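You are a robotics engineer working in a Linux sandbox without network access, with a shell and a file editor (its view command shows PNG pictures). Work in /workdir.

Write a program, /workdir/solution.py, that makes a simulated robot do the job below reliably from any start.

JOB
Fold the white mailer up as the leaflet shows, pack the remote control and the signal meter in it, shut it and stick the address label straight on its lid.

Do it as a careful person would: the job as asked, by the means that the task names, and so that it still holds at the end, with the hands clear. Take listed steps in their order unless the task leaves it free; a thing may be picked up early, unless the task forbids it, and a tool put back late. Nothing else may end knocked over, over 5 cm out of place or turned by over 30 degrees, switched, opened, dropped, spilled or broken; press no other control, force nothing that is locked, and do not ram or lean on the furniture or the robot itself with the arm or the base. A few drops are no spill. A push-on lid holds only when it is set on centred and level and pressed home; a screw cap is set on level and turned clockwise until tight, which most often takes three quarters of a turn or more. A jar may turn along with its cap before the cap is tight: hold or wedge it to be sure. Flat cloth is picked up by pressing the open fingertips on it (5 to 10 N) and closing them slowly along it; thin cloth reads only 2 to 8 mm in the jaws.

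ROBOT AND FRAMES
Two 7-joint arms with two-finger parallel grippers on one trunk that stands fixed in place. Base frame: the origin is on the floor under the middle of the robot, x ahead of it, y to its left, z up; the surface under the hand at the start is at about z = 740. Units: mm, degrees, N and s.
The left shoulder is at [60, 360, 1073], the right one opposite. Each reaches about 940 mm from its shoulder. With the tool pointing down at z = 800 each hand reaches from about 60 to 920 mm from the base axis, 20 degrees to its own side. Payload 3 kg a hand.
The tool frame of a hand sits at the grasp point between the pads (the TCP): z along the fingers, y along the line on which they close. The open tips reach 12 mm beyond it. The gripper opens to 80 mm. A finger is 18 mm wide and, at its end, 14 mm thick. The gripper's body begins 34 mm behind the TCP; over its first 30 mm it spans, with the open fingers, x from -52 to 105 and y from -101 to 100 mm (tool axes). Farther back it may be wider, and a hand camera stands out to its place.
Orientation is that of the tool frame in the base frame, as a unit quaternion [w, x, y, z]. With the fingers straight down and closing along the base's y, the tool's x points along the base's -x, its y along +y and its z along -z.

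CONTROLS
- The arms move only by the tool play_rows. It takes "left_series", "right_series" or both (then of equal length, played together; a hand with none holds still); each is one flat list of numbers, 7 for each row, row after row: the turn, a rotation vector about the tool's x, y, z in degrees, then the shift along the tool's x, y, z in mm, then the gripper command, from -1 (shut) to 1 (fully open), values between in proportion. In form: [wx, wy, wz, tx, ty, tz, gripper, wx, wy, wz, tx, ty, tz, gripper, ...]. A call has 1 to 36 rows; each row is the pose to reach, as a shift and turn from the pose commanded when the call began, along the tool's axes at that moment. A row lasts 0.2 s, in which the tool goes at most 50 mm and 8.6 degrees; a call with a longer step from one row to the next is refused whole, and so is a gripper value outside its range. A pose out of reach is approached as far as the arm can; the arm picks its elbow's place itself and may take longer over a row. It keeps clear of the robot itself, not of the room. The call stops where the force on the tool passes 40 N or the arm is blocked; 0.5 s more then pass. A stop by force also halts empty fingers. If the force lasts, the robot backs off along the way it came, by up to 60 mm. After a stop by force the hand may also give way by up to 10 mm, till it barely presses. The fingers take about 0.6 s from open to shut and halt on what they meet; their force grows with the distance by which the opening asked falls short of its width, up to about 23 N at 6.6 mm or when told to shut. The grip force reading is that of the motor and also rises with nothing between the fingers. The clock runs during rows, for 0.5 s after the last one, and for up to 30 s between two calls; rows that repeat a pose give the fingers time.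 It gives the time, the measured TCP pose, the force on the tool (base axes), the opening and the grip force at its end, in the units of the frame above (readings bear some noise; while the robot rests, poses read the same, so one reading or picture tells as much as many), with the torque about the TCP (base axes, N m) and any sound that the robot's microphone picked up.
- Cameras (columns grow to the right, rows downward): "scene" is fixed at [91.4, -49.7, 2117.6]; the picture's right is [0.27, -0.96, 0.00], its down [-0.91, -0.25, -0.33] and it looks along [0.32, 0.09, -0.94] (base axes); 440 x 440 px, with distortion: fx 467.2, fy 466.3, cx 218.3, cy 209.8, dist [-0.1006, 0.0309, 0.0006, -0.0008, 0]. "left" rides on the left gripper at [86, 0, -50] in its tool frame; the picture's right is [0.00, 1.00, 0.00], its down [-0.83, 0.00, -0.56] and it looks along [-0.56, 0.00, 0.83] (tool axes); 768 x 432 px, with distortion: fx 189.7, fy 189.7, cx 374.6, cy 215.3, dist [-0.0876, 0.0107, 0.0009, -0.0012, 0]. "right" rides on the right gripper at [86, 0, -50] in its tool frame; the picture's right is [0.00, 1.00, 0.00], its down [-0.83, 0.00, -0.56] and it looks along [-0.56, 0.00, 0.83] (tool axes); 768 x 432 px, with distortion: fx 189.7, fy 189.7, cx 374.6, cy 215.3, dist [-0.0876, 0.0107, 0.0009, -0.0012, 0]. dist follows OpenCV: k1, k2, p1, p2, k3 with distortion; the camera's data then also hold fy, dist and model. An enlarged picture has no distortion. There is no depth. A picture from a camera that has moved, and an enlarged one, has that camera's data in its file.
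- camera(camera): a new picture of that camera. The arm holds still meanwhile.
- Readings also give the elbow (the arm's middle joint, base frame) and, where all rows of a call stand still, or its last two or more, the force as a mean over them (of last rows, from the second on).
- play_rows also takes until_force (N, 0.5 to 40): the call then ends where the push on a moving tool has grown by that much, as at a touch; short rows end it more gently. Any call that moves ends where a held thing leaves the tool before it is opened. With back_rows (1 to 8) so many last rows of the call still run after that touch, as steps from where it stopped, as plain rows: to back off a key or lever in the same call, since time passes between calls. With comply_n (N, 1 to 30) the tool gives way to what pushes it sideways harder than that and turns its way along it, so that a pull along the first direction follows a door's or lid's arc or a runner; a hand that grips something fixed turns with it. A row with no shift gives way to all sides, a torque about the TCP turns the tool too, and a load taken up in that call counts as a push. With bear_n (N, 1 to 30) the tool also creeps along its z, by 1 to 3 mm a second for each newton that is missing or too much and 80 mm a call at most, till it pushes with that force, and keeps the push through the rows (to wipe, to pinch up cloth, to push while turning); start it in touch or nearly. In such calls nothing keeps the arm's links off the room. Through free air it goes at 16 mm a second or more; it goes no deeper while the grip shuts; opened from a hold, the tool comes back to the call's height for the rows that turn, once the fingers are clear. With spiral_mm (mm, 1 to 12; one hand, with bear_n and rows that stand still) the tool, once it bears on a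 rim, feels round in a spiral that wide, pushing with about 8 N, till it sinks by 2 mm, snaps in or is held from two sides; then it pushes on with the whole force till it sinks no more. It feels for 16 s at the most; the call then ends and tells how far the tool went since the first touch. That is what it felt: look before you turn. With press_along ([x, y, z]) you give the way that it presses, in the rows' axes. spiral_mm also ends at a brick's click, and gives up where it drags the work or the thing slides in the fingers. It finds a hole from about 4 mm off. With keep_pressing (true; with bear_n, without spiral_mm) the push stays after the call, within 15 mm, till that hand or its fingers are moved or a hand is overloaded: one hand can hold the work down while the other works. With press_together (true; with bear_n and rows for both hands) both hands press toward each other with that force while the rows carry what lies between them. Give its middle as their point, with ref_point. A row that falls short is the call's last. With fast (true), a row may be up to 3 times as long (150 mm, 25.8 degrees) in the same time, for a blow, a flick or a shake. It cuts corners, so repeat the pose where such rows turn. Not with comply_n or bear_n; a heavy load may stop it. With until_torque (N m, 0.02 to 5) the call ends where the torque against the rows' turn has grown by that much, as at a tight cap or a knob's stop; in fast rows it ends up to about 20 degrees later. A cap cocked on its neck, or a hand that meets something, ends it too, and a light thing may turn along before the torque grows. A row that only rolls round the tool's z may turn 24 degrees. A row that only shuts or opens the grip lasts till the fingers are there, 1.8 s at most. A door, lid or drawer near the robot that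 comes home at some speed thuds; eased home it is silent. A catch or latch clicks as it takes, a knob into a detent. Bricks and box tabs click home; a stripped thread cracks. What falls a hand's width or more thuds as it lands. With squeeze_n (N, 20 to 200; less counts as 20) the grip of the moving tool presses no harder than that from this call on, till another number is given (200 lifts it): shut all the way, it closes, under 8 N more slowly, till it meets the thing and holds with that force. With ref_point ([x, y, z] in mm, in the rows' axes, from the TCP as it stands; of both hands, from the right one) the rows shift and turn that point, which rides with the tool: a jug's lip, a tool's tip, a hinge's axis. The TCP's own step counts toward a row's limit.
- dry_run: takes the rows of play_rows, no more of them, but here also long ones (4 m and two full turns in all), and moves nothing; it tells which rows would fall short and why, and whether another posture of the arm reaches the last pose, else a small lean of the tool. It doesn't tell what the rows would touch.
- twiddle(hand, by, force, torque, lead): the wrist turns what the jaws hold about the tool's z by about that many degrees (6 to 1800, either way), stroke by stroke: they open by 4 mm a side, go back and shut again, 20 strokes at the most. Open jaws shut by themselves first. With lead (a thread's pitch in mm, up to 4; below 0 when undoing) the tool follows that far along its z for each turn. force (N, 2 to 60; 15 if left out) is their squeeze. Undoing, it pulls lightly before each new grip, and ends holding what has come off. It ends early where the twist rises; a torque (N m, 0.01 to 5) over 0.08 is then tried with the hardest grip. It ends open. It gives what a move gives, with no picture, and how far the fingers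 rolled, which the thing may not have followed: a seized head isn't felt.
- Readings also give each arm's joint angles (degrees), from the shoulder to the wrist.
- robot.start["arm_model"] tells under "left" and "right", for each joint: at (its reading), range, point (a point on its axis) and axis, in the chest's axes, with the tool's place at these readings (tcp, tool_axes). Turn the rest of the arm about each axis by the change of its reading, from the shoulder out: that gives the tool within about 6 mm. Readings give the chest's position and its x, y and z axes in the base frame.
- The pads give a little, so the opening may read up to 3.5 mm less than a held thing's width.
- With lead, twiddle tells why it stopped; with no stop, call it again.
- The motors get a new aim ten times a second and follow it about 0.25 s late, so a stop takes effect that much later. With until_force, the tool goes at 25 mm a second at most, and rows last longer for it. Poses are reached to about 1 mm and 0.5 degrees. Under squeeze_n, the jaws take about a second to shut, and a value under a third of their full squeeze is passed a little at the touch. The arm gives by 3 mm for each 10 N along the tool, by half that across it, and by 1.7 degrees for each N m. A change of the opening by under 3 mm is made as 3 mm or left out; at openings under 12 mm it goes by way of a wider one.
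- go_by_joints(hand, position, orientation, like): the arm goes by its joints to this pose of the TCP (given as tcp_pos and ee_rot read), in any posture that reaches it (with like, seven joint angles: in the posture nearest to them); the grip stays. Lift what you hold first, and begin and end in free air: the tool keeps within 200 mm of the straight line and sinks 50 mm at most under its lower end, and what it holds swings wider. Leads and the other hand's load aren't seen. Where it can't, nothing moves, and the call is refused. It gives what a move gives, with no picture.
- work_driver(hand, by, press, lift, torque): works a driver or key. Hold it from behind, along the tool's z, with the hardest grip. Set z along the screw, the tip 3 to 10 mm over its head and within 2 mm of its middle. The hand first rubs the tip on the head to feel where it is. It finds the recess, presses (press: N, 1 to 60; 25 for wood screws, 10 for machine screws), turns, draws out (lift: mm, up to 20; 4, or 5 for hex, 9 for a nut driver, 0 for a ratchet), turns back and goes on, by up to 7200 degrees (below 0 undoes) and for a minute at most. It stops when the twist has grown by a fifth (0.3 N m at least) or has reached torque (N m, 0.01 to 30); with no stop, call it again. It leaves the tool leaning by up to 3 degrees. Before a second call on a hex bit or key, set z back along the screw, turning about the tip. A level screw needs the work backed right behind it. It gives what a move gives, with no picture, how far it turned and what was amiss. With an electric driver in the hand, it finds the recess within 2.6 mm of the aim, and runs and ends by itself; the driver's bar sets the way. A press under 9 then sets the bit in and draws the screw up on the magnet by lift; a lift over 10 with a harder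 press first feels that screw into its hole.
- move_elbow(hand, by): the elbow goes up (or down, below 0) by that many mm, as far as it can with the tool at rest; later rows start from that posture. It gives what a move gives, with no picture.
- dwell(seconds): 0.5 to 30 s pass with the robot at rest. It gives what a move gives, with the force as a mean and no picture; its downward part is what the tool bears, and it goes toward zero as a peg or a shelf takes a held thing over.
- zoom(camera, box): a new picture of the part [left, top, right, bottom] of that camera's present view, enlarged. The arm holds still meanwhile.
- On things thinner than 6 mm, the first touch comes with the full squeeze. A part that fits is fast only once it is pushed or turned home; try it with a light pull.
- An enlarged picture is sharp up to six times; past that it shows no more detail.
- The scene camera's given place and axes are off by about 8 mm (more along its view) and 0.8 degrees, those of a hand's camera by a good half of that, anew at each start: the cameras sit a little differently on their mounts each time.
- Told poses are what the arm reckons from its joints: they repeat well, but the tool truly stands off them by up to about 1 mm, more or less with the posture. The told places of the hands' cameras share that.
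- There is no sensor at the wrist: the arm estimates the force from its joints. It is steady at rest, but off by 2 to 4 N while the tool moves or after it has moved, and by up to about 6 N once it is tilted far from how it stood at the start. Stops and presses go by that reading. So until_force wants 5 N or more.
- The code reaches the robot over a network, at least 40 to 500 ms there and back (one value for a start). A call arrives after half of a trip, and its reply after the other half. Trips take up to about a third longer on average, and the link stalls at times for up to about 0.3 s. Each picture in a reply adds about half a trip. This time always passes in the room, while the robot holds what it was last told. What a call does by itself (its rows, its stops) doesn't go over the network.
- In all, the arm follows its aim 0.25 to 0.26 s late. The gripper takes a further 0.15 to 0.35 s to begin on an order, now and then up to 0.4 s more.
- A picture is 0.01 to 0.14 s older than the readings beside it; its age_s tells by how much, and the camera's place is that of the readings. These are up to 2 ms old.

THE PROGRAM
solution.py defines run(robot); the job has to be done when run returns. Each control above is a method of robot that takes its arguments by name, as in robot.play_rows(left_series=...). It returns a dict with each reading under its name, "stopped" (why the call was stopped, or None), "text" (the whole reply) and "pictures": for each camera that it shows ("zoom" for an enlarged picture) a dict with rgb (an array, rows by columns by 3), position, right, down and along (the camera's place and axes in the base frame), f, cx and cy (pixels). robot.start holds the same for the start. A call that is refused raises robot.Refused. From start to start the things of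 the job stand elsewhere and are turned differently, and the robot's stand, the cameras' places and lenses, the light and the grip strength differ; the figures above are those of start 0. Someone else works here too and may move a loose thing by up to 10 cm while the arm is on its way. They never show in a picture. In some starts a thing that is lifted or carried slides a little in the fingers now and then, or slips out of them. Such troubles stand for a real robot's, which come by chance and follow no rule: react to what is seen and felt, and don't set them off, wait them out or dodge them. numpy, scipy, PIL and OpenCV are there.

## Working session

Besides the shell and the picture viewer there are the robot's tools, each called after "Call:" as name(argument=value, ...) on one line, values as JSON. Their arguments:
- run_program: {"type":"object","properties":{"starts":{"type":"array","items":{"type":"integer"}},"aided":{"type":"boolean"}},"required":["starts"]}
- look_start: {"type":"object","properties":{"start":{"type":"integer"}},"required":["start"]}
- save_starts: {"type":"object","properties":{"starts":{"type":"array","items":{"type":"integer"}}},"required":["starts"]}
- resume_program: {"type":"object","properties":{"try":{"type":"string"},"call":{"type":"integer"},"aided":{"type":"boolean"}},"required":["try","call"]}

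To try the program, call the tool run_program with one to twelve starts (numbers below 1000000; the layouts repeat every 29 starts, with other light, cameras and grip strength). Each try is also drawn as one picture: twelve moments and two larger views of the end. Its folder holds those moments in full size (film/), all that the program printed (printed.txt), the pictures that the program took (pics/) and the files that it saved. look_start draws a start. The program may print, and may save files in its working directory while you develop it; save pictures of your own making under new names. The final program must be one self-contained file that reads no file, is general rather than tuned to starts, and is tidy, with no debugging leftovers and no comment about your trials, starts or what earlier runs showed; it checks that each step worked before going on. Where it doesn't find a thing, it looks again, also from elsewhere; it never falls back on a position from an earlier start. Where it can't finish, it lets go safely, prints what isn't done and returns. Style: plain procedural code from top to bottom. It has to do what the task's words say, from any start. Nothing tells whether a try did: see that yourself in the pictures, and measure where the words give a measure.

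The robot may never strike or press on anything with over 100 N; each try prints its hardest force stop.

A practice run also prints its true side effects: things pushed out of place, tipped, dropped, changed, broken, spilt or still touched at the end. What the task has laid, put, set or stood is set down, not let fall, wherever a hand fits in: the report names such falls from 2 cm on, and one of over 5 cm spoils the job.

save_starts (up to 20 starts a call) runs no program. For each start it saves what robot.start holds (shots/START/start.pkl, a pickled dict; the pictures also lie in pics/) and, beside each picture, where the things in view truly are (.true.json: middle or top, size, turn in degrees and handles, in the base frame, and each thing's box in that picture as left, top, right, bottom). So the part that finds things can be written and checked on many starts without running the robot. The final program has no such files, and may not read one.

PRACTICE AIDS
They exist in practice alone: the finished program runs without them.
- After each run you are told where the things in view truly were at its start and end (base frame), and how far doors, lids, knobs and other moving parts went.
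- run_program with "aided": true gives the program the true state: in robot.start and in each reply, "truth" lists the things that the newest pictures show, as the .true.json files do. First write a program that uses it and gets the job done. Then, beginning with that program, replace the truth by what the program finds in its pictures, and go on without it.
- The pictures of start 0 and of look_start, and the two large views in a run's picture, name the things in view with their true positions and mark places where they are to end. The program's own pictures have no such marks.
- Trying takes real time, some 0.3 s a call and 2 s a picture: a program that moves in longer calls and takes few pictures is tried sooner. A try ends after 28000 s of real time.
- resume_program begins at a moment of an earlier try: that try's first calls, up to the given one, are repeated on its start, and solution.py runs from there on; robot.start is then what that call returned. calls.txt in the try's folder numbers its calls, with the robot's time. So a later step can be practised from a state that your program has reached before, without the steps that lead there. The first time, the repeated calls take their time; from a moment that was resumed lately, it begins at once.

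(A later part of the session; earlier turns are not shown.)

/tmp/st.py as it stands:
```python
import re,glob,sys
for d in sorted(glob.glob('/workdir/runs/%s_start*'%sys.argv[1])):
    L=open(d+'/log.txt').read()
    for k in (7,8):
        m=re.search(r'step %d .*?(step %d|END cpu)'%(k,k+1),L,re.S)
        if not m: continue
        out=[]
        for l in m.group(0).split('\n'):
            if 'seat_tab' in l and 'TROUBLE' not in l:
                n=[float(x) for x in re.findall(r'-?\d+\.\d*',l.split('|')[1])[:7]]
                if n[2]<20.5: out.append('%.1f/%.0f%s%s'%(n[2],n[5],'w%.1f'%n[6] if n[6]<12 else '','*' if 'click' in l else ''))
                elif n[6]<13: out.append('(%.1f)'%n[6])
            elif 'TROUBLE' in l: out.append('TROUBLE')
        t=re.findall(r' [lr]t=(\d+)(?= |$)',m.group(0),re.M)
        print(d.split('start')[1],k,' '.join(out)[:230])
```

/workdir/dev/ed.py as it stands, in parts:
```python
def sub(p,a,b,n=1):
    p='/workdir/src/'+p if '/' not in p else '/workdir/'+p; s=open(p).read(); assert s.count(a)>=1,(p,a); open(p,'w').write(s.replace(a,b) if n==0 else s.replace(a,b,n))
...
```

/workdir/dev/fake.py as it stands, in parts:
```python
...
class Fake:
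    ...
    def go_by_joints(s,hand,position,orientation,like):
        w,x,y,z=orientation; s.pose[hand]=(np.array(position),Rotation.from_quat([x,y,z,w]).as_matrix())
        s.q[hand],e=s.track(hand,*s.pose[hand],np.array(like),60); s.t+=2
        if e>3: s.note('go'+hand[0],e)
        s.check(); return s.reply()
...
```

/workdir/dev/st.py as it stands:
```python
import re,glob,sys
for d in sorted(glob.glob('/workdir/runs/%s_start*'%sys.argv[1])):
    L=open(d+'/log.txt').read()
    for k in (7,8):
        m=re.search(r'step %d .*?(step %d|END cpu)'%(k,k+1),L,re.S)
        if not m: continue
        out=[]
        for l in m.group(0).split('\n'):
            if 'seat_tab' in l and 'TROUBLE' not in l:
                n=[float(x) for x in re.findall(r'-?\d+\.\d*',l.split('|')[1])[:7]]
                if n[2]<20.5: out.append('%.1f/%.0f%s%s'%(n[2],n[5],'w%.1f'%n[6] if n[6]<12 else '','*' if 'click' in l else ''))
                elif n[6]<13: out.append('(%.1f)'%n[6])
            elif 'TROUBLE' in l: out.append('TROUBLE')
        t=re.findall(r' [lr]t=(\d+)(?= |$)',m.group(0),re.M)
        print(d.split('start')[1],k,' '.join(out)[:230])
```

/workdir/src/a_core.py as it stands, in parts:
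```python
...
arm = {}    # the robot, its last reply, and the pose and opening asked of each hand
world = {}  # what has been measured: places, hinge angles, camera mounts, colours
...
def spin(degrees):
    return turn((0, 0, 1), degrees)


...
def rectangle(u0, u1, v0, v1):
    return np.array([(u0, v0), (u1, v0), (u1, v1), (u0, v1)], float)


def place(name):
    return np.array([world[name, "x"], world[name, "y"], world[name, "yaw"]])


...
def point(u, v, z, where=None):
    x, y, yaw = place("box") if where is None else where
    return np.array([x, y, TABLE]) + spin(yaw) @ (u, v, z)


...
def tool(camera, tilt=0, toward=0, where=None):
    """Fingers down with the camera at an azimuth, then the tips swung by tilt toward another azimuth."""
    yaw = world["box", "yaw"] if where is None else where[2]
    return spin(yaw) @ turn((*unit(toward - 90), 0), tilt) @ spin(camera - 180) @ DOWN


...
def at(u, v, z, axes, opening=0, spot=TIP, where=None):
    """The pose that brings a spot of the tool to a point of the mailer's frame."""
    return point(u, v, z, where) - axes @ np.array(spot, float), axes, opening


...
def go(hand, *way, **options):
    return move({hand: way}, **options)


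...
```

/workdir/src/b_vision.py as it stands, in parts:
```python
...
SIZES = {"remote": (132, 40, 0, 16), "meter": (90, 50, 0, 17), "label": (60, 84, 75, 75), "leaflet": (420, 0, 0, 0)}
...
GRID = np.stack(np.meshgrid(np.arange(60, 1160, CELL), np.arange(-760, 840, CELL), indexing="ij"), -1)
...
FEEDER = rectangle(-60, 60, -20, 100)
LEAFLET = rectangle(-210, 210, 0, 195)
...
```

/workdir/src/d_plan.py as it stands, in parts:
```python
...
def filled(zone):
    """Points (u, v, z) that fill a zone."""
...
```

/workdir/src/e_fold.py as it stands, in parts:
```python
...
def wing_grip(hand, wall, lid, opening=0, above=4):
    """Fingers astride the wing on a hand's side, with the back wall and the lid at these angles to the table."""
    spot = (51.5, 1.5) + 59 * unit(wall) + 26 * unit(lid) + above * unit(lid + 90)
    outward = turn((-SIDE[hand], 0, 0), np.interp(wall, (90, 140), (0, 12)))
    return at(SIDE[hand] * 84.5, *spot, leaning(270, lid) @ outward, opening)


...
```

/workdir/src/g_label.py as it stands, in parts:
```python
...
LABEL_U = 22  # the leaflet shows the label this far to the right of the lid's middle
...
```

```bash
cd /workdir && ls && wc -l src/*.py && grep -n '"score"' src/*.py dev/debug.py; awk 'length>120 {print FILENAME": "FNR": "length}' src/*.py; python dev/st.py 109; cat mk.py
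```

```text
dev
geo.py
mk.py
mk.sh
pics
runs
shots
solution.py
src
start0
  280 src/a_core.py
  451 src/b_vision.py
  134 src/c_look.py
  218 src/d_plan.py
  329 src/e_fold.py
  217 src/f_pack.py
  191 src/g_label.py
  106 src/h_run.py
 1926 total
src/b_vision.py:380:    world[name, "score"] = score
src/a_core.py: 257: 124
src/b_vision.py: 260: 122
src/b_vision.py: 315: 121
src/b_vision.py: 327: 121
src/b_vision.py: 425: 128
src/d_plan.py: 85: 123
src/e_fold.py: 208: 121
src/g_label.py: 187: 121
116 7 (9.2) (9.6) (9.2) 20.2/2 20.1/2w9.2
116 8 (9.2) (10.2) (10.2) (9.2)
120 7 (9.2) (9.2)
120 8 (9.2) (9.2)
127 7 (9.2) 20.1/0 20.0/-0w9.5
127 8 (9.2) 20.0/-2 20.1/-2w10.3 20.1/-3 20.1/-3w10.0 20.1/-3 20.1/-3w9.5
133 7 (9.1) (9.3)
133 8 (9.2) 19.9/-0 19.9/-1w9.5
135 7 (9.2) 20.3/2 20.2/1w9.2
135 8 (9.2) (9.9) (9.2)
137 7 (9.1) (9.6)
137 8 (9.1) 20.4/2 20.4/2w9.4
138 7 (9.2) 20.3/3 20.2/1w9.2
138 8 (9.2) 20.0/1 20.1/1w9.2
139 7 (9.0) 20.1/-0w9.3 (9.0) 20.3/-3 20.1/-2w9.3
139 8 (9.3) (10.4) (10.1) (9.3)
7 7 (9.4) 20.1/-0 20.0/0w9.7 (9.0) 20.0/0 19.8/0w9.4
7 8 TROUBLE (9.4) (10.4) (10.1) (10.1) (10.1)
71 7 (9.1) 20.4/2w8.9 (8.9) (9.1) (8.9) (9.1) (8.9) 20.3/0 20.2/0w9.1
71 8 (9.1) (9.4)
"""mk.py [final] [stop=K] [resume=RUN:K] [call=N exp=FILE] [keep=0] [joints=1]"""
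import sys,glob,base64,zlib,pickle,os
o=dict(a.split('=') if '=' in a else (a,1) for a in sys.argv[1:])
s=''.join(open(f).read() for f in sorted(glob.glob('/workdir/src/[a-h]_*.py')))
if 'final' not in o:
    s+=open('/workdir/dev/debug.py').read()
    s+=f"\nSTOP={o.get('stop',99)}\nKEEP={o.get('keep',1)}\nJOINTS={o.get('joints',0)}\nRESUME=None\n"
    if 'resume' in o:
        r,k=o['resume'].split(':'); d=(glob.glob(f'/workdir/runs/{r}') or glob.glob(f'/workdir/runs/{r}*'))[0]
        st=pickle.load(open(f'{d}/state{int(k):02d}.pkl','rb'))
        if 'call' in o:
            st['n']=int(o['call'])
            if os.path.exists(d+'/snap.pkl'):
                sn=pickle.loads(pickle.load(open(d+'/snap.pkl','rb'))[st['n']]); st['world'].update(sn['world']); st['arm'].update(sn['arm']); st['exact']=True
        s+=f"RESUME=pickle.loads(zlib.decompress(base64.b64decode({base64.b64encode(zlib.compress(pickle.dumps(st)))!r})))\n"
        print(d.split('/')[-1],'call',st['n'])
    for k in ('extra','exp'):
        if k in o: s+=open(o[k]).read()
open('/workdir/solution.py','w').write(s)
compile(s,'solution.py','exec')
```

```bash
cd /workdir && sed -n 255,259p src/a_core.py; echo ---; sed -n 258,262p src/b_vision.py; echo ---; sed -n 313,328p src/b_vision.py; echo ---; sed -n 365,385p src/b_vision.py; echo ---; sed -n 423,427p src/b_vision.py; echo ---; sed -n 83,87p src/d_plan.py; echo ---; sed -n 206,210p src/e_fold.py; echo ---; sed -n 185,189p src/g_label.py; grep -n score dev/debug.py
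```

```text
    posture = {} if like is None else {"like": [float(angle) for angle in like]}
    try:
        arm["reply"] = arm["robot"].go_by_joints(hand=hand, position=position.tolist(), orientation=[w, x, y, z], **posture)
    except arm["robot"].Refused:
        return False
---
        shape["floor"] = (np.eye(3), np.array([world["edge"] + 8, 0, TABLE]), rectangle(-300, 0, -700, 700), 0)
    if "label" in names:
        shape["feeder"] = (spin(world["label", "yaw"]), point(0, 0, 40, place("label")), rectangle(-70, 70, -50, 110), 42)
    if "leaflet" in names:
        shape["leaflet"] = (spin(world["leaflet", "yaw"]) @ turn((1, 0, 0), 54), point(0, 0, 0, place("leaflet")),
---
def footprint(name):
    length, breadth = SIZES[name][:2]
    return {"label": FEEDER, "leaflet": LEAFLET}.get(name, rectangle(-length / 2, length / 2, -breadth / 2, breadth / 2))


def covered(outlines, where, grow=0):
    """The cells of the map that some outlines cover at a place."""
    mask = np.zeros(GRID.shape[:2], np.uint8)
    for outline in outlines:
        cv2.fillPoly(mask, [np.int32(cells(laid(outline, where)) * 16)], 1, shift=4)
    return cv2.distanceTransform(1 - mask, cv2.DIST_L2, 5) <= grow / CELL


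def find_table(views):
    """Note the two ends of the wooden top, and its front edge, where it meets a lighter floor with a crosswise grain."""
    wood = np.mean(table_map(views, "wood", 0)[abs(GRID[:, 0, 0] - 700) < 160], axis=0)
---
        yaws, radius, enough = range(-120, -59, 2), 280, 0.7
    elif name == "label":
        card, dark = table_map(views, "card", 75), table_map(views, "dark", 75)
        sheet, beside = rectangle(-30, 30, -42, 42), rectangle(36, 52, -10, 90)
        terms = [(card, 1, [sheet], 0), (card, -1, [sheet], 12),
                 (dark, 1, [beside, beside * (-1, 1), rectangle(-36, 36, 50, 90)], 0)]
        yaws, radius, enough = range(-180, 180, 5), 120, 1.2
    else:
        own, wood = (table_map(views, kind, 14, ("label", "leaflet"))
                     for kind in ("dark" if name == "remote" else "yellow", "wood"))
        body = [footprint(name)]
        terms = [(own, 1, body, 0), (own, -1, body, 20), (wood, -0.5, body, 0)]
        yaws, radius, enough = range(-90, 90, 5), 100, 0.3 if name == "remote" else 0.25
        allowed = allowed & ~covered(plan_view(), place("box"), 0 if world["front"] < 60 else 12)
    score, where = best_match(terms, yaws, radius, allowed)
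    world[name, "score"] = score
    if score > enough:
        set_place(name, where)
    return score > enough


---
        for world[hinge] in angles:
            score = sum(cv2.filter2D(image, -1, stencil(shadow(view, 30), 0)) for view, image in zip(views, maps))
            best = max(best, (score[allowed].max(), *GRID[allowed][score[allowed].argmax()], world["box", "yaw"], world[hinge]))
    set_place("box", best[1:4])
    world[hinge] = float(best[4])
---
    for outline, z in zone:
        (u0, v0), (u1, v1) = outline.min(axis=0), outline.max(axis=0)
        grid = np.meshgrid(np.linspace(u0, u1, int((u1 - u0) / 25) + 2), np.linspace(v0, v1, int((v1 - v0) / 25) + 2), [z])
        blocks.append(np.stack(grid, -1).reshape(-1, 3))
    return np.vstack(blocks)
---
    wait(6)
    go(hand, *[wing_grip(hand, now, 10) for now in range(140, 89, -10)], mm=12)
    go(hand, *[wing_grip(hand, 90, 10, 30)] * 3, wing_grip(hand, 90, 10, 30, 80), at(sign * 140, 90, 180, tool(270), 30))
    lift_off(other, 30)
    go(other, lowest_at(-sign * 48, -26, 130, holder, 80))
---
def label_is_on():
    """Whether the label's print shows where it belongs on the lid."""
    spots = point(0, 0, 0) + filled([(rectangle(LABEL_U - 24, LABEL_U + 24, -36, 36), 61)]) @ spin(world["box", "yaw"]).T
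    view = close_view("right", "box")
    low, high = np.int32(project(view, spots).min(axis=0)), np.int32(project(view, spots).max(axis=0))
138:traced("find", lambda r, v, n, *a: f"{n} {r} {world.get((n, 'score'), 0):.2f} " + (str(place(n)) if r else ""))
```

```bash
cd /workdir && cat src/h_run.py; python -m pyflakes --version 2>&1 | head -1
```

```text
# ---------------------------------------------------------------- the job

def let_go(hand):
    """Lay down or release whatever a hand may hold, and take it up."""
    if arm["holding"] and arm["holding"][0] == hand:
        _, where, camera = arm["holding"]
        go(hand, shifted(hand, (0, 0, TABLE + 150 - arm[hand][0][2])), item_grip(where, camera, 135), mm=20)
        set_down(hand, where, camera)
    if arm[hand][0][2] < TABLE + 180:
        if 0.8 < width(hand) < 14 or width(hand) > arm[hand][2] + 2:
            jaws(hand, width(hand) + (24 if width(hand) < 30 else 6), slack=99)
        lift_off(hand, TABLE + 200 - arm[hand][0][2])


def recover(trouble):
    """Get both hands clear, first the one that was at work."""
    print("Trouble:", trouble)
    for hand in (arm["busy"], OTHER[arm["busy"]], arm["busy"]):
        try:
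            let_go(hand)
        except (Trouble, arm["robot"].Refused) as more:
            print("Trouble:", more)
        arm[hand] = (*measured(hand), arm[hand][2])
    arm["holding"] = None


def achieve(what, step, done, stage=None, **aims):
    """Do a step and look at the result: twice if need be, then twice more with the mailer in another place.

    The aims are the angles at which the step should leave some hinges.
    """
    for attempt in range(4):
        if stage:
            make_ready(stage, [place("box")] if attempt == 2 else [])
        try:
            step()
        except (Trouble, arm["robot"].Refused) as trouble:
            recover(trouble)
        look(aims)
        if done():
            return
    raise Trouble(what + " failed")


def fasten(*hinges):
    """Note hinges that are now held square."""
    world["fast"] = world["fast"] + hinges
    world.update(dict.fromkeys(hinges, 90.0))


def fold_box():
    wings = dict.fromkeys(("left wing", "right wing"), 90)
    achieve("raising the front wall", raise_front_wall, lambda: world["front"] > 72, "front", front=88)
    achieve("creasing the tuck flap", crease_tuck, lambda: world["tuck"] > 45, "flaps", tuck=66)
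    achieve("creasing the wings", crease_wings, lambda: min(map(world.get, wings)) > 70, "flaps", **wings)
    achieve("raising the back wall", raise_back_wall, lambda: world["back"] > 77, "ears", back=83, lid=-77, front=85)
    for hand in ("right", "left"):
        ears = dict.fromkeys((hand + " back ear", hand + " front ear"), 87)
        achieve("folding the ears in", lambda: fold_ears(hand), lambda: min(map(world.get, ears)) > 65, "ears", **ears)
    for hand in ("right", "left"):
        clicks = arm["clicks"]
        achieve("rolling a side wall", lambda: roll_side(hand),
                lambda: arm["clicks"] > clicks and world[hand + " outer"] > 82, hand,
                **dict.fromkeys(SIDE_PANELS[hand], 90))
        fasten("back", hand + " front ear", hand + " back ear", *SIDE_PANELS[hand])


def fill_box():
    for name in ITEMS:
        achieve("packing the " + name, lambda: pack(name), lambda: lies_inside(name))
        world["packed"].append(name)


def shut_box():
    """The box is first turned with its front to the hand that is to bring the label."""
    front = world["front hand"] = choose_label_grip(HANDS, False)[0]
    make_ready("lid")
    achieve("swinging the lid up", lambda: swing_lid(front, OTHER[front]), lambda: world["lid"] > -10, lid=10)
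    achieve("shutting the lid", lambda: tuck_in(front, OTHER[front]), lambda: world["lid"] > 84, lid=90, tuck=90)
    fasten("lid", "tuck", "left wing", "right wing")


def label_box():
    achieve("laying the label on the lid", lambda: lay_label(world["front hand"]), label_is_on)
    achieve("sticking the label on", lambda: press_label(world["front hand"]), label_is_on)


def run(robot):
    arm.update(robot=robot, reply=robot.start, clicks=0, holding=None, busy="right")
    arm.update({hand: (*measured(hand), 80) for hand in HANDS})
    world.update({(hand, k): 0.0 for hand in HANDS for k in range(6)}, **dict.fromkeys(PANELS, 0.0))
    world.update(packed=[], fast=("floor",))
    set_place("box", (0, 0, 0))
    parts = [("finding the things", survey), ("folding the mailer", fold_box), ("packing it", fill_box),
             ("shutting it", shut_box), ("labelling it", label_box)]
    while parts:
        try:
            parts[0][1]()
        except (Trouble, robot.Refused) as trouble:
            recover(trouble)
            print("Not done:", ", ".join(name for name, _ in parts))
            return
        parts.pop(0)
    print("The mailer is folded, packed, shut and labelled.")
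python3.13: No module named pyflakes
```

```bash
cd /workdir && cp -r src /tmp/src_109 && cat > /tmp/e.py <<'EOF'
exec(open('/workdir/dev/ed.py').read())
sub('a_core.py','''        arm["reply"] = arm["robot"].go_by_joints(hand=hand, position=position.tolist(), orientation=[w, x, y, z], **posture)
''','''        arm["reply"] = arm["robot"].go_by_joints(hand=hand, position=position.tolist(), orientation=[w, x, y, z],
                                                 **posture)
''')
sub('b_vision.py','''        shape["feeder"] = (spin(world["label", "yaw"]), point(0, 0, 40, place("label")), rectangle(-70, 70, -50, 110), 42)
''','''        shape["feeder"] = (spin(world["label", "yaw"]), point(0, 0, 40, place("label")),
                           rectangle(-70, 70, -50, 110), 42)
''')
sub('b_vision.py','''    length, breadth = SIZES[name][:2]
    return {"label": FEEDER, "leaflet": LEAFLET}.get(name, rectangle(-length / 2, length / 2, -breadth / 2, breadth / 2))
''','''    length, breadth = SIZES[name][:2]
    body = rectangle(-length / 2, length / 2, -breadth / 2, breadth / 2)
    return {"label": FEEDER, "leaflet": LEAFLET}.get(name, body)
''')
sub('b_vision.py','''"""Note the two ends of the wooden top, and its front edge, where it meets a lighter floor with a crosswise grain."""''',
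'''"""Note the ends of the wooden top and its front edge, where it meets a lighter floor with a crosswise grain."""''')
sub('b_vision.py','''    world[name, "score"] = score
''','')
sub('b_vision.py','''            best = max(best, (score[allowed].max(), *GRID[allowed][score[allowed].argmax()], world["box", "yaw"], world[hinge]))
''','''            spot = GRID[allowed][score[allowed].argmax()]
            best = max(best, (score[allowed].max(), *spot, world["box", "yaw"], world[hinge]))
''')
sub('d_plan.py','''        grid = np.meshgrid(np.linspace(u0, u1, int((u1 - u0) / 25) + 2), np.linspace(v0, v1, int((v1 - v0) / 25) + 2), [z])
''','''        grid = np.meshgrid(np.linspace(u0, u1, int((u1 - u0) / 25) + 2),
                           np.linspace(v0, v1, int((v1 - v0) / 25) + 2), [z])
''')
sub('e_fold.py','''    go(hand, *[wing_grip(hand, 90, 10, 30)] * 3, wing_grip(hand, 90, 10, 30, 80), at(sign * 140, 90, 180, tool(270), 30))
''','''    go(hand, *[wing_grip(hand, 90, 10, 30)] * 3, wing_grip(hand, 90, 10, 30, 80),
       at(sign * 140, 90, 180, tool(270), 30))
''')
sub('g_label.py','''    spots = point(0, 0, 0) + filled([(rectangle(LABEL_U - 24, LABEL_U + 24, -36, 36), 61)]) @ spin(world["box", "yaw"]).T
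''','''    patch = filled([(rectangle(LABEL_U - 24, LABEL_U + 24, -36, 36), 61)])
    spots = point(0, 0, 0) + patch @ spin(world["box", "yaw"]).T
''')
EOF
python /tmp/e.py && python mk.py final && cat > /tmp/unused.py <<'EOF'
import ast,re,collections
s=open('/workdir/solution.py').read()
t=ast.parse(s)
names=collections.Counter(n.id for n in ast.walk(t) if isinstance(n,ast.Name) and isinstance(n.ctx,ast.Load))
for n in t.body:
    if isinstance(n,ast.FunctionDef):
        if not names[n.name]: print('unused fn',n.name)
        loads={m.id for m in ast.walk(n) if isinstance(m,ast.Name) and isinstance(m.ctx,ast.Load)}
        st={m.id for m in ast.walk(n) if isinstance(m,ast.Name) and isinstance(m.ctx,ast.Store)}|{a.arg for a in n.args.args}
        u=st-loads-{'_'}
        if u: print(n.name,'unused',u)
    elif isinstance(n,ast.Assign):
        for m in ast.walk(n):
            if isinstance(m,ast.Name) and isinstance(m.ctx,ast.Store) and not names[m.id]: print('unused const',m.id)
    elif isinstance(n,(ast.Import,ast.ImportFrom)):
        for a in n.names:
            if not names[(a.asname or a.name)]: print('unused import',a.name)
EOF
python /tmp/unused.py; awk 'length>120' solution.py; grep -n -i -E 'trial|start [0-9]|truth|debug|open\(|print\(' solution.py; bash dev/fakeall.sh 2>&1 | tail -5; python mk.py final; wc solution.py
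```

```text
595:def footprint(name):
658:        body = [footprint(name)]
916:        top = np.maximum(top, np.where(covered([footprint(name)], place(name), margin), height, -1))
1057:    gaps = [cv2.distanceTransform(np.uint8(~covered([footprint(name)], place(name))), cv2.DIST_L2, 5) * CELL
1154:        in_the_way = [name for name in loose_items() if np.any(taken & covered([footprint(name)], place(name)))]
1507:    top, outline = heights(["box", *things]), rim(footprint(name), 10)[0][:, :2]
1845:    print("Trouble:", trouble)
1850:            print("Trouble:", more)
1929:            print("Not done:", ", ".join(name for name, _ in parts))
1932:    print("The mailer is folded, packed, shut and labelled.")
11 t=971 [470 184 -100] [470 80 -100] ROLLl=[ 470 80 -100] right (36, 0, -1)=2 [518 168 0] right (45, 0, 1)=2 press_label:arms=6
 1932 12067 92103 solution.py
```

Call:
run_program(starts=[141,142,143,144,145,146,147,148,150,151])

```text
start 141: the program ran to its end; ended at 1078 s after 557 calls; force stops 0; side effects: none; picture: runs/110_start141/film.png
truly, at the start (base frame, mm): white mailer middle [383.0, 166.0, 741.0], turned -126.0 degrees; remote control middle [384.0, 361.0, 748.0], turned -180.0 degrees; white mailer inside top [386.0, 164.0, 743.0], turned -126.0 degrees; signal meter middle [460.0, 480.0, 748.0], turned -10.0 degrees; address label middle [614.0, -254.0, 815.0], turned -119.0 degrees; white mailer right lid wing middle [451.0, -13.0, 741.0], turned to 0.0 degrees (shut 90.0, open 0.0); white mailer lid middle [513.0, 73.0, 741.0], turned to -0.0 degrees (shut 90.0, open 0.0); white mailer tuck flap middle [575.0, 28.0, 741.0], turned to -0.0 degrees (shut 90.0, open 0.0); white mailer right back ear middle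 [380.0, 27.0, 741.0], turned to 0.0 degrees (shut 90.0, open 0.0); white mailer back wall middle [449.0, 119.0, 741.0], turned to -0.0 degrees (shut 90.0, open 0.0); white mailer left inner wall middle [494.0, 321.0, 741.0], turned to -0.0 degrees (shut 90.0, open 0.0); white mailer left front ear middle [386.0, 306.0, 741.0], turned to -0.0 degrees (shut 90.0, open 0.0); white mailer left wall top middle [476.0, 295.0, 741.0], turned to -0.0 degrees (shut 90.0, open 0.0); white mailer right outer wall middle [310.0, 65.0, 741.0], turned to -0.0 degrees (shut 90.0, open 0.0); white mailer right wall top middle [290.0, 38.0, 741.0], turned to -0.0 degrees (shut 90.0, open 0.0); white mailer left lid wing middle [575.0, 158.0, 741.0], turned to 0.0 degrees (shut 90.0, open 0.0)
truly, at the end (base frame, mm): white mailer middle [446.0, 23.0, 741.0], turned 0.0 degrees; signal meter middle [445.0, 28.0, 767.0], turned 1.0 degrees; address label middle [469.0, 23.0, 800.0], turned 1.0 degrees; white mailer lid middle [446.0, 23.0, 798.0], turned to 91.5 degrees (shut 90.0, open 0.0); white mailer back wall middle [446.0, 74.0, 771.0], turned to 91.1 degrees (shut 90.0, open 0.0); white mailer right wall top middle [539.0, 24.0, 800.0], turned to 91.2 degrees (shut 90.0, open 0.0); white mailer front wall middle [446.0, -29.0, 771.0], turned to 89.3 degrees (shut 90.0, open 0.0); white mailer tuck flap middle [446.0, -26.0, 770.0], turned to 88.1 degrees (shut 90.0, open 0.0); white mailer right back ear middle [538.0, 52.0, 769.0], turned to 89.5 degrees (shut 90.0, open 0.0); white mailer right lid wing middle [531.0, 25.0, 777.0], turned to 89.6 degrees (shut 90.0, open 0.0); white mailer right inner wall middle [535.0, 24.0, 772.0], turned to 88.1 degrees (shut 90.0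, open 0.0); white mailer right outer wall middle [542.0, 24.0, 771.0], turned to 89.5 degrees (shut 90.0, open 0.0); white mailer left wall top middle [353.0, 22.0, 800.0], turned to 93.8 degrees (shut 90.0, open 0.0); white mailer left front ear middle [354.0, -7.0, 770.0], turned to 89.4 degrees (shut 90.0, open 0.0); white mailer left lid wing middle [361.0, 24.0, 777.0], turned to 89.8 degrees (shut 90.0, open 0.0); white mailer left inner wall middle [357.0, 22.0, 771.0], turned to 85.5 degrees (shut 90.0, open 0.0)
truly, parts that move: white mailer right lid wing turns from 90 (shut) to 0 (open) degrees: 0 at the start, 0 to 151.6 on the way, 89.6 at the end; white mailer lid turns from 90 (shut) to 0 (open) degrees: -0 at the start, -140 to 91.5 on the way, 91.5 at the end; white mailer tuck flap turns from 90 (shut) to 0 (open) degrees: -0 at the start, -0 to 119.5 on the way, 88.1 at the end; white mailer right back ear turns from 90 (shut) to 0 (open) degrees: 0 at the start, -43.6 to 148 on the way, 89.5 at the end; white mailer back wall turns from 90 (shut) to 0 (open) degrees: -0 at the start, -0 to 150.6 on the way, 91.1 at the end; white mailer left inner wall turns from 90 (shut) to 0 (open) degrees: -0 at the start, -0 to 109.8 on the way, 85.5 at the end; white mailer left front ear turns from 90 (shut) to 0 (open) degrees: -0 at the start, -38.6 to 143.1 on the way, 89.4 at the end; white mailer left wall top turns from 90 (shut) to 0 (open) degrees: -0 at the start, -0.4 to 98.8 on the way, 93.8 at the end
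The mailer is folded, packed, shut and labelled.

start 142: the program ran to its end; ended at 1232 s after 584 calls; force stops 0; side effects: none; picture: runs/110_start142/film.png
truly, at the start (base frame, mm): white mailer middle [448.0, 74.0, 741.0], turned 135.0 degrees; remote control middle [331.0, 466.0, 748.0], turned -35.0 degrees; white mailer inside top [445.0, 72.0, 743.0], turned 135.0 degrees; signal meter middle [471.0, 260.0, 748.0], turned -35.0 degrees; address label middle [602.0, -282.0, 815.0], turned -87.0 degrees; white mailer right front ear middle [423.0, 212.0, 741.0], turned to -0.0 degrees (shut 90.0, open 0.0); white mailer left inner wall middle [582.0, -60.0, 741.0], turned to -0.0 degrees (shut 90.0, open 0.0); white mailer left wall top middle [560.0, -38.0, 741.0], turned to -0.0 degrees (shut 90.0, open 0.0); label feeder middle [643.0, -279.0, 777.0], turned -87.0 degrees; white mailer left back ear middle [473.0, -63.0, 741.0], turned to 0.0 degrees (shut 90.0, open 0.0); white mailer left outer wall middle [536.0, -14.0, 741.0], turned to -0.0 degrees (shut 90.0, open 0.0); white mailer left lid wing middle [409.0, -114.0, 741.0], turned to 0.0 degrees (shut 90.0, open 0.0); white mailer right inner wall middle [314.0, 209.0, 741.0], turned to -0.0 degrees (shut 90.0, open 0.0); white mailer right wall top middle [336.0, 187.0, 741.0], turned to -0.0 degrees (shut 90.0, open 0.0); white mailer right outer wall middle [359.0, 163.0, 741.0], turned to -0.0 degrees (shut 90.0, open 0.0); white mailer front wall middle [505.0, 131.0, 741.0], turned to 0.0 degrees (shut 90.0, open 0.0)
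truly, at the end (base frame, mm): signal meter middle [430.0, 24.0, 767.0], turned 0.0 degrees; address label middle [454.0, 21.0, 800.0], turned 0.0 degrees; white mailer lid middle [431.0, 22.0, 798.0], turned to 91.5 degrees (shut 90.0, open 0.0); white mailer back wall middle [431.0, 72.0, 771.0], turned to 91.2 degrees (shut 90.0, open 0.0); white mailer front wall middle [431.0, -30.0, 771.0], turned to 89.3 degrees (shut 90.0, open 0.0); white mailer right wall top middle [524.0, 21.0, 800.0], turned to 92.9 degrees (shut 90.0, open 0.0); white mailer tuck flap middle [431.0, -27.0, 770.0], turned to 88.1 degrees (shut 90.0, open 0.0); white mailer right front ear middle [524.0, -8.0, 770.0], turned to 89.4 degrees (shut 90.0, open 0.0); white mailer right back ear middle [524.0, 50.0, 769.0], turned to 89.5 degrees (shut 90.0, open 0.0); white mailer right lid wing middle [516.0, 22.0, 777.0], turned to 89.9 degrees (shut 90.0, open 0.0); white mailer right inner wall middle [520.0, 21.0, 771.0], turned to 86.4 degrees (shut 90.0, open 0.0); white mailer right outer wall middle [527.0, 21.0, 771.0], turned to 89.5 degrees (shut 90.0, open 0.0); white mailer left wall top middle [339.0, 22.0, 800.0], turned to 93.9 degrees (shut 90.0, open 0.0); white mailer left front ear middle [339.0, -8.0, 770.0], turned to 89.4 degrees (shut 90.0, open 0.0); white mailer left lid wing middle [347.0, 23.0, 777.0], turned to 89.9 degrees (shut 90.0, open 0.0); white mailer left inner wall middle [342.0, 22.0, 771.0], turned to 85.4 degrees (shut 90.0, open 0.0)
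truly, parts that move: white mailer right front ear turns from 90 (shut) to 0 (open) degrees: -0 at the start, -37 to 143.8 on the way, 89.4 at the end; white mailer left inner wall turns from 90 (shut) to 0 (open) degrees: -0 at the start, -0 to 110.4 on the way, 85.4 at the end; white mailer left wall top turns from 90 (shut) to 0 (open) degrees: -0 at the start, -0.4 to 98.3 on the way, 93.9 at the end; white mailer left back ear turns from 90 (shut) to 0 (open) degrees: 0 at the start, -46.9 to 147.7 on the way, 89.5 at the end; white mailer left outer wall turns from 90 (shut) to 0 (open) degrees: -0 at the start, -0 to 90.4 on the way, 89.6 at the end; white mailer left lid wing turns from 90 (shut) to 0 (open) degrees: 0 at the start, 0 to 153.2 on the way, 89.9 at the end; white mailer right inner wall turns from 90 (shut) to 0 (open) degrees: -0 at the start, -0 to 111.4 on the way, 86.4 at the end; white mailer right wall top turns from 90 (shut) to 0 (open) degrees: -0 at the start, -0.4 to 93.1 on the way, 92.9 at the end
The mailer is folded, packed, shut and labelled.

start 143: the program ran to its end; ended at 1222 s after 574 calls; force stops 1, the hardest at 40 N; side effects: none; picture: runs/110_start143/film.png
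truly, at the start (base frame, mm): white mailer middle [530.0, 48.0, 741.0], turned 120.0 degrees; remote control middle [557.0, 291.0, 748.0], turned 170.0 degrees; white mailer inside top [526.0, 46.0, 743.0], turned 120.0 degrees; signal meter middle [607.0, 410.0, 748.0], turned -75.0 degrees; address label middle [679.0, -301.0, 815.0], turned -77.0 degrees; white mailer left inner wall middle [625.0, -116.0, 741.0], turned to -0.0 degrees (shut 90.0, open 0.0); label feeder middle [719.0, -292.0, 777.0], turned -77.0 degrees; white mailer left wall top middle [609.0, -89.0, 741.0], turned to -0.0 degrees (shut 90.0, open 0.0); white mailer left outer wall middle [593.0, -60.0, 741.0], turned to -0.0 degrees (shut 90.0, open 0.0); white mailer left back ear middle [518.0, -91.0, 741.0], turned to 0.0 degrees (shut 90.0, open 0.0); white mailer right inner wall middle [434.0, 213.0, 741.0], turned to -0.0 degrees (shut 90.0, open 0.0); white mailer right front ear middle [541.0, 188.0, 741.0], turned to -0.0 degrees (shut 90.0, open 0.0); white mailer right wall top middle [450.0, 185.0, 741.0], turned to -0.0 degrees (shut 90.0, open 0.0); white mailer left front ear middle [656.0, -11.0, 741.0], turned to -0.0 degrees (shut 90.0, open 0.0); white mailer right outer wall middle [467.0, 157.0, 741.0], turned to -0.0 degrees (shut 90.0, open 0.0); white mailer left lid wing middle [444.0, -124.0, 741.0], turned to 0.0 degrees (shut 90.0, open 0.0)
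truly, at the end (base frame, mm): signal meter middle [446.0, 17.0, 767.0], turned 1.0 degrees; address label middle [470.0, 12.0, 800.0], turned 0.0 degrees; white mailer lid middle [448.0, 14.0, 798.0], turned to 91.5 degrees (shut 90.0, open 0.0); white mailer back wall middle [448.0, 64.0, 771.0], turned to 91.1 degrees (shut 90.0, open 0.0); white mailer right wall top middle [540.0, 13.0, 800.0], turned to 92.2 degrees (shut 90.0, open 0.0); white mailer front wall middle [447.0, -38.0, 771.0], turned to 89.3 degrees (shut 90.0, open 0.0); white mailer tuck flap middle [447.0, -35.0, 770.0], turned to 88.1 degrees (shut 90.0, open 0.0); white mailer right lid wing middle [532.0, 14.0, 777.0], turned to 89.8 degrees (shut 90.0, open 0.0); white mailer right inner wall middle [537.0, 13.0, 772.0], turned to 87.1 degrees (shut 90.0, open 0.0); white mailer left wall top middle [355.0, 14.0, 800.0], turned to 93.8 degrees (shut 90.0, open 0.0); white mailer right outer wall middle [544.0, 13.0, 771.0], turned to 89.5 degrees (shut 90.0, open 0.0); white mailer left lid wing middle [363.0, 15.0, 777.0], turned to 90.0 degrees (shut 90.0, open 0.0); white mailer left front ear middle [355.0, -15.0, 770.0], turned to 89.4 degrees (shut 90.0, open 0.0); white mailer left inner wall middle [359.0, 14.0, 771.0], turned to 85.5 degrees (shut 90.0, open 0.0); white mailer left outer wall middle [352.0, 14.0, 771.0], turned to 89.5 degrees (shut 90.0, open 0.0); label feeder middle [719.0, -292.0, 777.0], turned -77.0 degrees
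truly, parts that move: white mailer left inner wall turns from 90 (shut) to 0 (open) degrees: -0 at the start, -0 to 107.3 on the way, 85.5 at the end; white mailer left wall top turns from 90 (shut) to 0 (open) degrees: -0 at the start, -0.4 to 98.3 on the way, 93.8 at the end; white mailer left outer wall turns from 90 (shut) to 0 (open) degrees: -0 at the start, -0 to 90.4 on the way, 89.5 at the end; white mailer left back ear turns from 90 (shut) to 0 (open) degrees: 0 at the start, -37.1 to 147.9 on the way, 89.5 at the end; white mailer right inner wall turns from 90 (shut) to 0 (open) degrees: -0 at the start, -0 to 116.1 on the way, 87.1 at the end; white mailer right front ear turns from 90 (shut) to 0 (open) degrees: -0 at the start, -32.2 to 144.5 on the way, 89.4 at the end; white mailer right wall top turns from 90 (shut) to 0 (open) degrees: -0 at the start, -0.4 to 92.4 on the way, 92.2 at the end; white mailer left front ear turns from 90 (shut) to 0 (open) degrees: -0 at the start, -32.2 to 144.4 on the way, 89.4 at the end
Trouble: a move was stopped: stopped in row 36 (right hand): the force on the tool passed its limit at 40 N (the readings are from after the stop); the commanded pose is now the measured one
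The mailer is folded, packed, shut and labelled.

start 144: the program ran to its end; ended at 1164 s after 571 calls; force stops 1, the hardest at 40 N; side effects: none; picture: runs/110_start144/film.png
truly, at the start (base frame, mm): white mailer middle [527.0, 98.0, 741.0], turned 108.0 degrees; remote control middle [541.0, 389.0, 748.0], turned -55.0 degrees; white mailer inside top [524.0, 97.0, 743.0], turned 108.0 degrees; signal meter middle [719.0, 380.0, 748.0], turned 51.0 degrees; address label middle [716.0, -306.0, 815.0], turned -106.0 degrees; white mailer left inner wall middle [587.0, -83.0, 741.0], turned to -0.0 degrees (shut 90.0, open 0.0); white mailer left wall top middle [577.0, -52.0, 741.0], turned to -0.0 degrees (shut 90.0, open 0.0); white mailer left outer wall middle [567.0, -21.0, 741.0], turned to -0.0 degrees (shut 90.0, open 0.0); white mailer left back ear middle [488.0, -36.0, 741.0], turned to 0.0 degrees (shut 90.0, open 0.0); white mailer left front ear middle [639.0, 14.0, 741.0], turned to -0.0 degrees (shut 90.0, open 0.0); white mailer right inner wall middle [468.0, 279.0, 741.0], turned to 0.0 degrees (shut 90.0, open 0.0); white mailer right wall top middle [478.0, 248.0, 741.0], turned to -0.0 degrees (shut 90.0, open 0.0); white mailer left lid wing middle [408.0, -53.0, 741.0], turned to 0.0 degrees (shut 90.0, open 0.0); white mailer right outer wall middle [488.0, 217.0, 741.0], turned to -0.0 degrees (shut 90.0, open 0.0); white mailer right back ear middle [416.0, 182.0, 741.0], turned to 0.0 degrees (shut 90.0, open 0.0); label feeder middle [756.0, -317.0, 777.0], turned -106.0 degrees
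truly, at the end (base frame, mm): white mailer inside top [474.0, 18.0, 743.0], turned 0.0 degrees; signal meter middle [475.0, 14.0, 767.0], turned -178.0 degrees; address label middle [497.0, 13.0, 800.0], turned 0.0 degrees; white mailer lid middle [474.0, 15.0, 798.0], turned to 91.5 degrees (shut 90.0, open 0.0); white mailer back wall middle [474.0, 65.0, 771.0], turned to 91.1 degrees (shut 90.0, open 0.0); white mailer right wall top middle [566.0, 14.0, 800.0], turned to 91.8 degrees (shut 90.0, open 0.0); white mailer front wall middle [473.0, -38.0, 771.0], turned to 89.3 degrees (shut 90.0, open 0.0); white mailer tuck flap middle [473.0, -35.0, 770.0], turned to 88.1 degrees (shut 90.0, open 0.0); white mailer right lid wing middle [559.0, 15.0, 777.0], turned to 89.2 degrees (shut 90.0, open 0.0); white mailer right inner wall middle [563.0, 14.0, 772.0], turned to 87.5 degrees (shut 90.0, open 0.0); white mailer left wall top middle [381.0, 15.0, 800.0], turned to 93.8 degrees (shut 90.0, open 0.0); white mailer right outer wall middle [570.0, 14.0, 771.0], turned to 89.5 degrees (shut 90.0, open 0.0); white mailer left lid wing middle [389.0, 16.0, 777.0], turned to 89.8 degrees (shut 90.0, open 0.0); white mailer left front ear middle [381.0, -14.0, 770.0], turned to 89.4 degrees (shut 90.0, open 0.0); white mailer left inner wall middle [385.0, 15.0, 771.0], turned to 85.5 degrees (shut 90.0, open 0.0); white mailer left outer wall middle [378.0, 15.0, 771.0], turned to 89.6 degrees (shut 90.0, open 0.0)
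truly, parts that move: white mailer left inner wall turns from 90 (shut) to 0 (open) degrees: -0 at the start, -0 to 110.3 on the way, 85.5 at the end; white mailer left wall top turns from 90 (shut) to 0 (open) degrees: -0 at the start, -0.4 to 98.3 on the way, 93.8 at the end; white mailer left outer wall turns from 90 (shut) to 0 (open) degrees: -0 at the start, -0 to 90.4 on the way, 89.6 at the end; white mailer left back ear turns from 90 (shut) to 0 (open) degrees: 0 at the start, -43.6 to 147.5 on the way, 89.5 at the end; white mailer left front ear turns from 90 (shut) to 0 (open) degrees: -0 at the start, -32.6 to 143.7 on the way, 89.4 at the end; white mailer right inner wall turns from 90 (shut) to 0 (open) degrees: 0 at the start, -0.1 to 113.2 on the way, 87.5 at the end; white mailer right wall top turns from 90 (shut) to 0 (open) degrees: -0 at the start, -0.4 to 92 on the way, 91.8 at the end; white mailer left lid wing turns from 90 (shut) to 0 (open) degrees: 0 at the start, 0 to 152.2 on the way, 89.8 at the end
Trouble: a move was stopped: stopped in row 36 (left hand): the force on the tool passed its limit at 40 N (the readings are from after the stop); the commanded pose is now the measured one
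Trouble: the side wall did not roll over the ears
The mailer is folded, packed, shut and labelled.

start 145: the program ran to its end; ended at 1038 s after 541 calls; force stops 1, the hardest at 40 N; side effects: none; picture: runs/110_start145/film.png
truly, at the start (base frame, mm): white mailer middle [458.0, -12.0, 741.0], turned -79.0 degrees; remote control middle [485.0, 488.0, 748.0], turned -155.0 degrees; white mailer inside top [462.0, -11.0, 743.0], turned -79.0 degrees; signal meter middle [632.0, 238.0, 748.0], turned -94.0 degrees; address label middle [621.0, -303.0, 815.0], turned -112.0 degrees; white mailer right back ear middle [558.0, -109.0, 741.0], turned to 0.0 degrees (shut 90.0, open 0.0); white mailer right outer wall middle [482.0, -135.0, 741.0], turned to -0.0 degrees (shut 90.0, open 0.0); white mailer right wall top middle [489.0, -167.0, 741.0], turned to -0.0 degrees (shut 90.0, open 0.0); white mailer right lid wing middle [636.0, -85.0, 741.0], turned to 0.0 degrees (shut 90.0, open 0.0); white mailer right inner wall middle [495.0, -198.0, 741.0], turned to -0.0 degrees (shut 90.0, open 0.0); white mailer back wall middle [538.0, 4.0, 741.0], turned to -0.0 degrees (shut 90.0, open 0.0); white mailer left inner wall middle [422.0, 175.0, 741.0], turned to -0.0 degrees (shut 90.0, open 0.0); white mailer left lid wing middle [596.0, 123.0, 741.0], turned to 0.0 degrees (shut 90.0, open 0.0); white mailer left back ear middle [514.0, 116.0, 741.0], turned to 0.0 degrees (shut 90.0, open 0.0); white mailer lid middle [616.0, 19.0, 741.0], turned to -0.0 degrees (shut 90.0, open 0.0); white mailer left wall top middle [428.0, 144.0, 741.0], turned to -0.0 degrees (shut 90.0, open 0.0)
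truly, at the end (base frame, mm): white mailer inside top [473.0, 17.0, 743.0], turned 0.0 degrees; signal meter middle [477.0, 19.0, 767.0], turned -1.0 degrees; address label middle [495.0, 11.0, 800.0], turned -1.0 degrees; white mailer lid middle [473.0, 13.0, 798.0], turned to 91.5 degrees (shut 90.0, open 0.0); white mailer back wall middle [473.0, 64.0, 771.0], turned to 91.1 degrees (shut 90.0, open 0.0); white mailer front wall middle [472.0, -39.0, 771.0], turned to 89.3 degrees (shut 90.0, open 0.0); white mailer right wall top middle [565.0, 12.0, 800.0], turned to 91.4 degrees (shut 90.0, open 0.0); white mailer tuck flap middle [473.0, -36.0, 770.0], turned to 88.1 degrees (shut 90.0, open 0.0); white mailer right lid wing middle [557.0, 14.0, 777.0], turned to 89.7 degrees (shut 90.0, open 0.0); white mailer right inner wall middle [562.0, 12.0, 772.0], turned to 87.9 degrees (shut 90.0, open 0.0); white mailer left wall top middle [380.0, 13.0, 800.0], turned to 94.1 degrees (shut 90.0, open 0.0); white mailer right outer wall middle [569.0, 12.0, 771.0], turned to 89.5 degrees (shut 90.0, open 0.0); white mailer left front ear middle [380.0, -16.0, 770.0], turned to 89.4 degrees (shut 90.0, open 0.0); white mailer left lid wing middle [388.0, 15.0, 777.0], turned to 89.7 degrees (shut 90.0, open 0.0); white mailer left inner wall middle [384.0, 13.0, 771.0], turned to 85.2 degrees (shut 90.0, open 0.0); white mailer left outer wall middle [377.0, 13.0, 771.0], turned to 89.6 degrees (shut 90.0, open 0.0)
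truly, parts that move: white mailer right back ear turns from 90 (shut) to 0 (open) degrees: 0 at the start, -41.1 to 148 on the way, 89.5 at the end; white mailer right outer wall turns from 90 (shut) to 0 (open) degrees: -0 at the start, -0.5 to 90.5 on the way, 89.5 at the end; white mailer right wall top turns from 90 (shut) to 0 (open) degrees: -0 at the start, -0.4 to 91.7 on the way, 91.4 at the end; white mailer right lid wing turns from 90 (shut) to 0 (open) degrees: 0 at the start, 0 to 152.7 on the way, 89.7 at the end; white mailer right inner wall turns from 90 (shut) to 0 (open) degrees: -0 at the start, -0 to 113 on the way, 87.9 at the end; white mailer back wall turns from 90 (shut) to 0 (open) degrees: -0 at the start, -0 to 150 on the way, 91.1 at the end; white mailer left inner wall turns from 90 (shut) to 0 (open) degrees: -0 at the start, -0 to 109.2 on the way, 85.2 at the end; white mailer left lid wing turns from 90 (shut) to 0 (open) degrees: 0 at the start, 0 to 151.9 on the way, 89.7 at the end
Trouble: a flap slipped off the finger
The mailer is folded, packed, shut and labelled.

start 146: the program ran to its end; ended at 1152 s after 581 calls; force stops 1, the hardest at 40 N; side effects: none; picture: runs/110_start146/film.png
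truly, at the start (base frame, mm): white mailer middle [376.0, -50.0, 741.0], turned -88.0 degrees; remote control middle [443.0, 286.0, 748.0], turned -112.0 degrees; white mailer inside top [380.0, -50.0, 743.0], turned -88.0 degrees; signal meter middle [667.0, 296.0, 748.0], turned -174.0 degrees; address label middle [560.0, -399.0, 815.0], turned -82.0 degrees; white mailer right lid wing middle [540.0, -151.0, 741.0], turned to 0.0 degrees (shut 90.0, open 0.0); label feeder middle [601.0, -393.0, 777.0], turned -82.0 degrees; white mailer right back ear middle [459.0, -162.0, 741.0], turned to 0.0 degrees (shut 90.0, open 0.0); white mailer left lid wing middle [534.0, 61.0, 741.0], turned to 0.0 degrees (shut 90.0, open 0.0); white mailer right inner wall middle [381.0, -240.0, 741.0], turned to -0.0 degrees (shut 90.0, open 0.0); white mailer right wall top middle [380.0, -208.0, 741.0], turned to -0.0 degrees (shut 90.0, open 0.0); white mailer left back ear middle [453.0, 67.0, 741.0], turned to 0.0 degrees (shut 90.0, open 0.0); white mailer right outer wall middle [380.0, -175.0, 741.0], turned to -0.0 degrees (shut 90.0, open 0.0); white mailer lid middle [537.0, -45.0, 741.0], turned to -0.0 degrees (shut 90.0, open 0.0); white mailer tuck flap middle [612.0, -43.0, 741.0], turned to -0.0 degrees (shut 90.0, open 0.0); leaflet middle [790.0, -65.0, 873.0], turned -85.0 degrees
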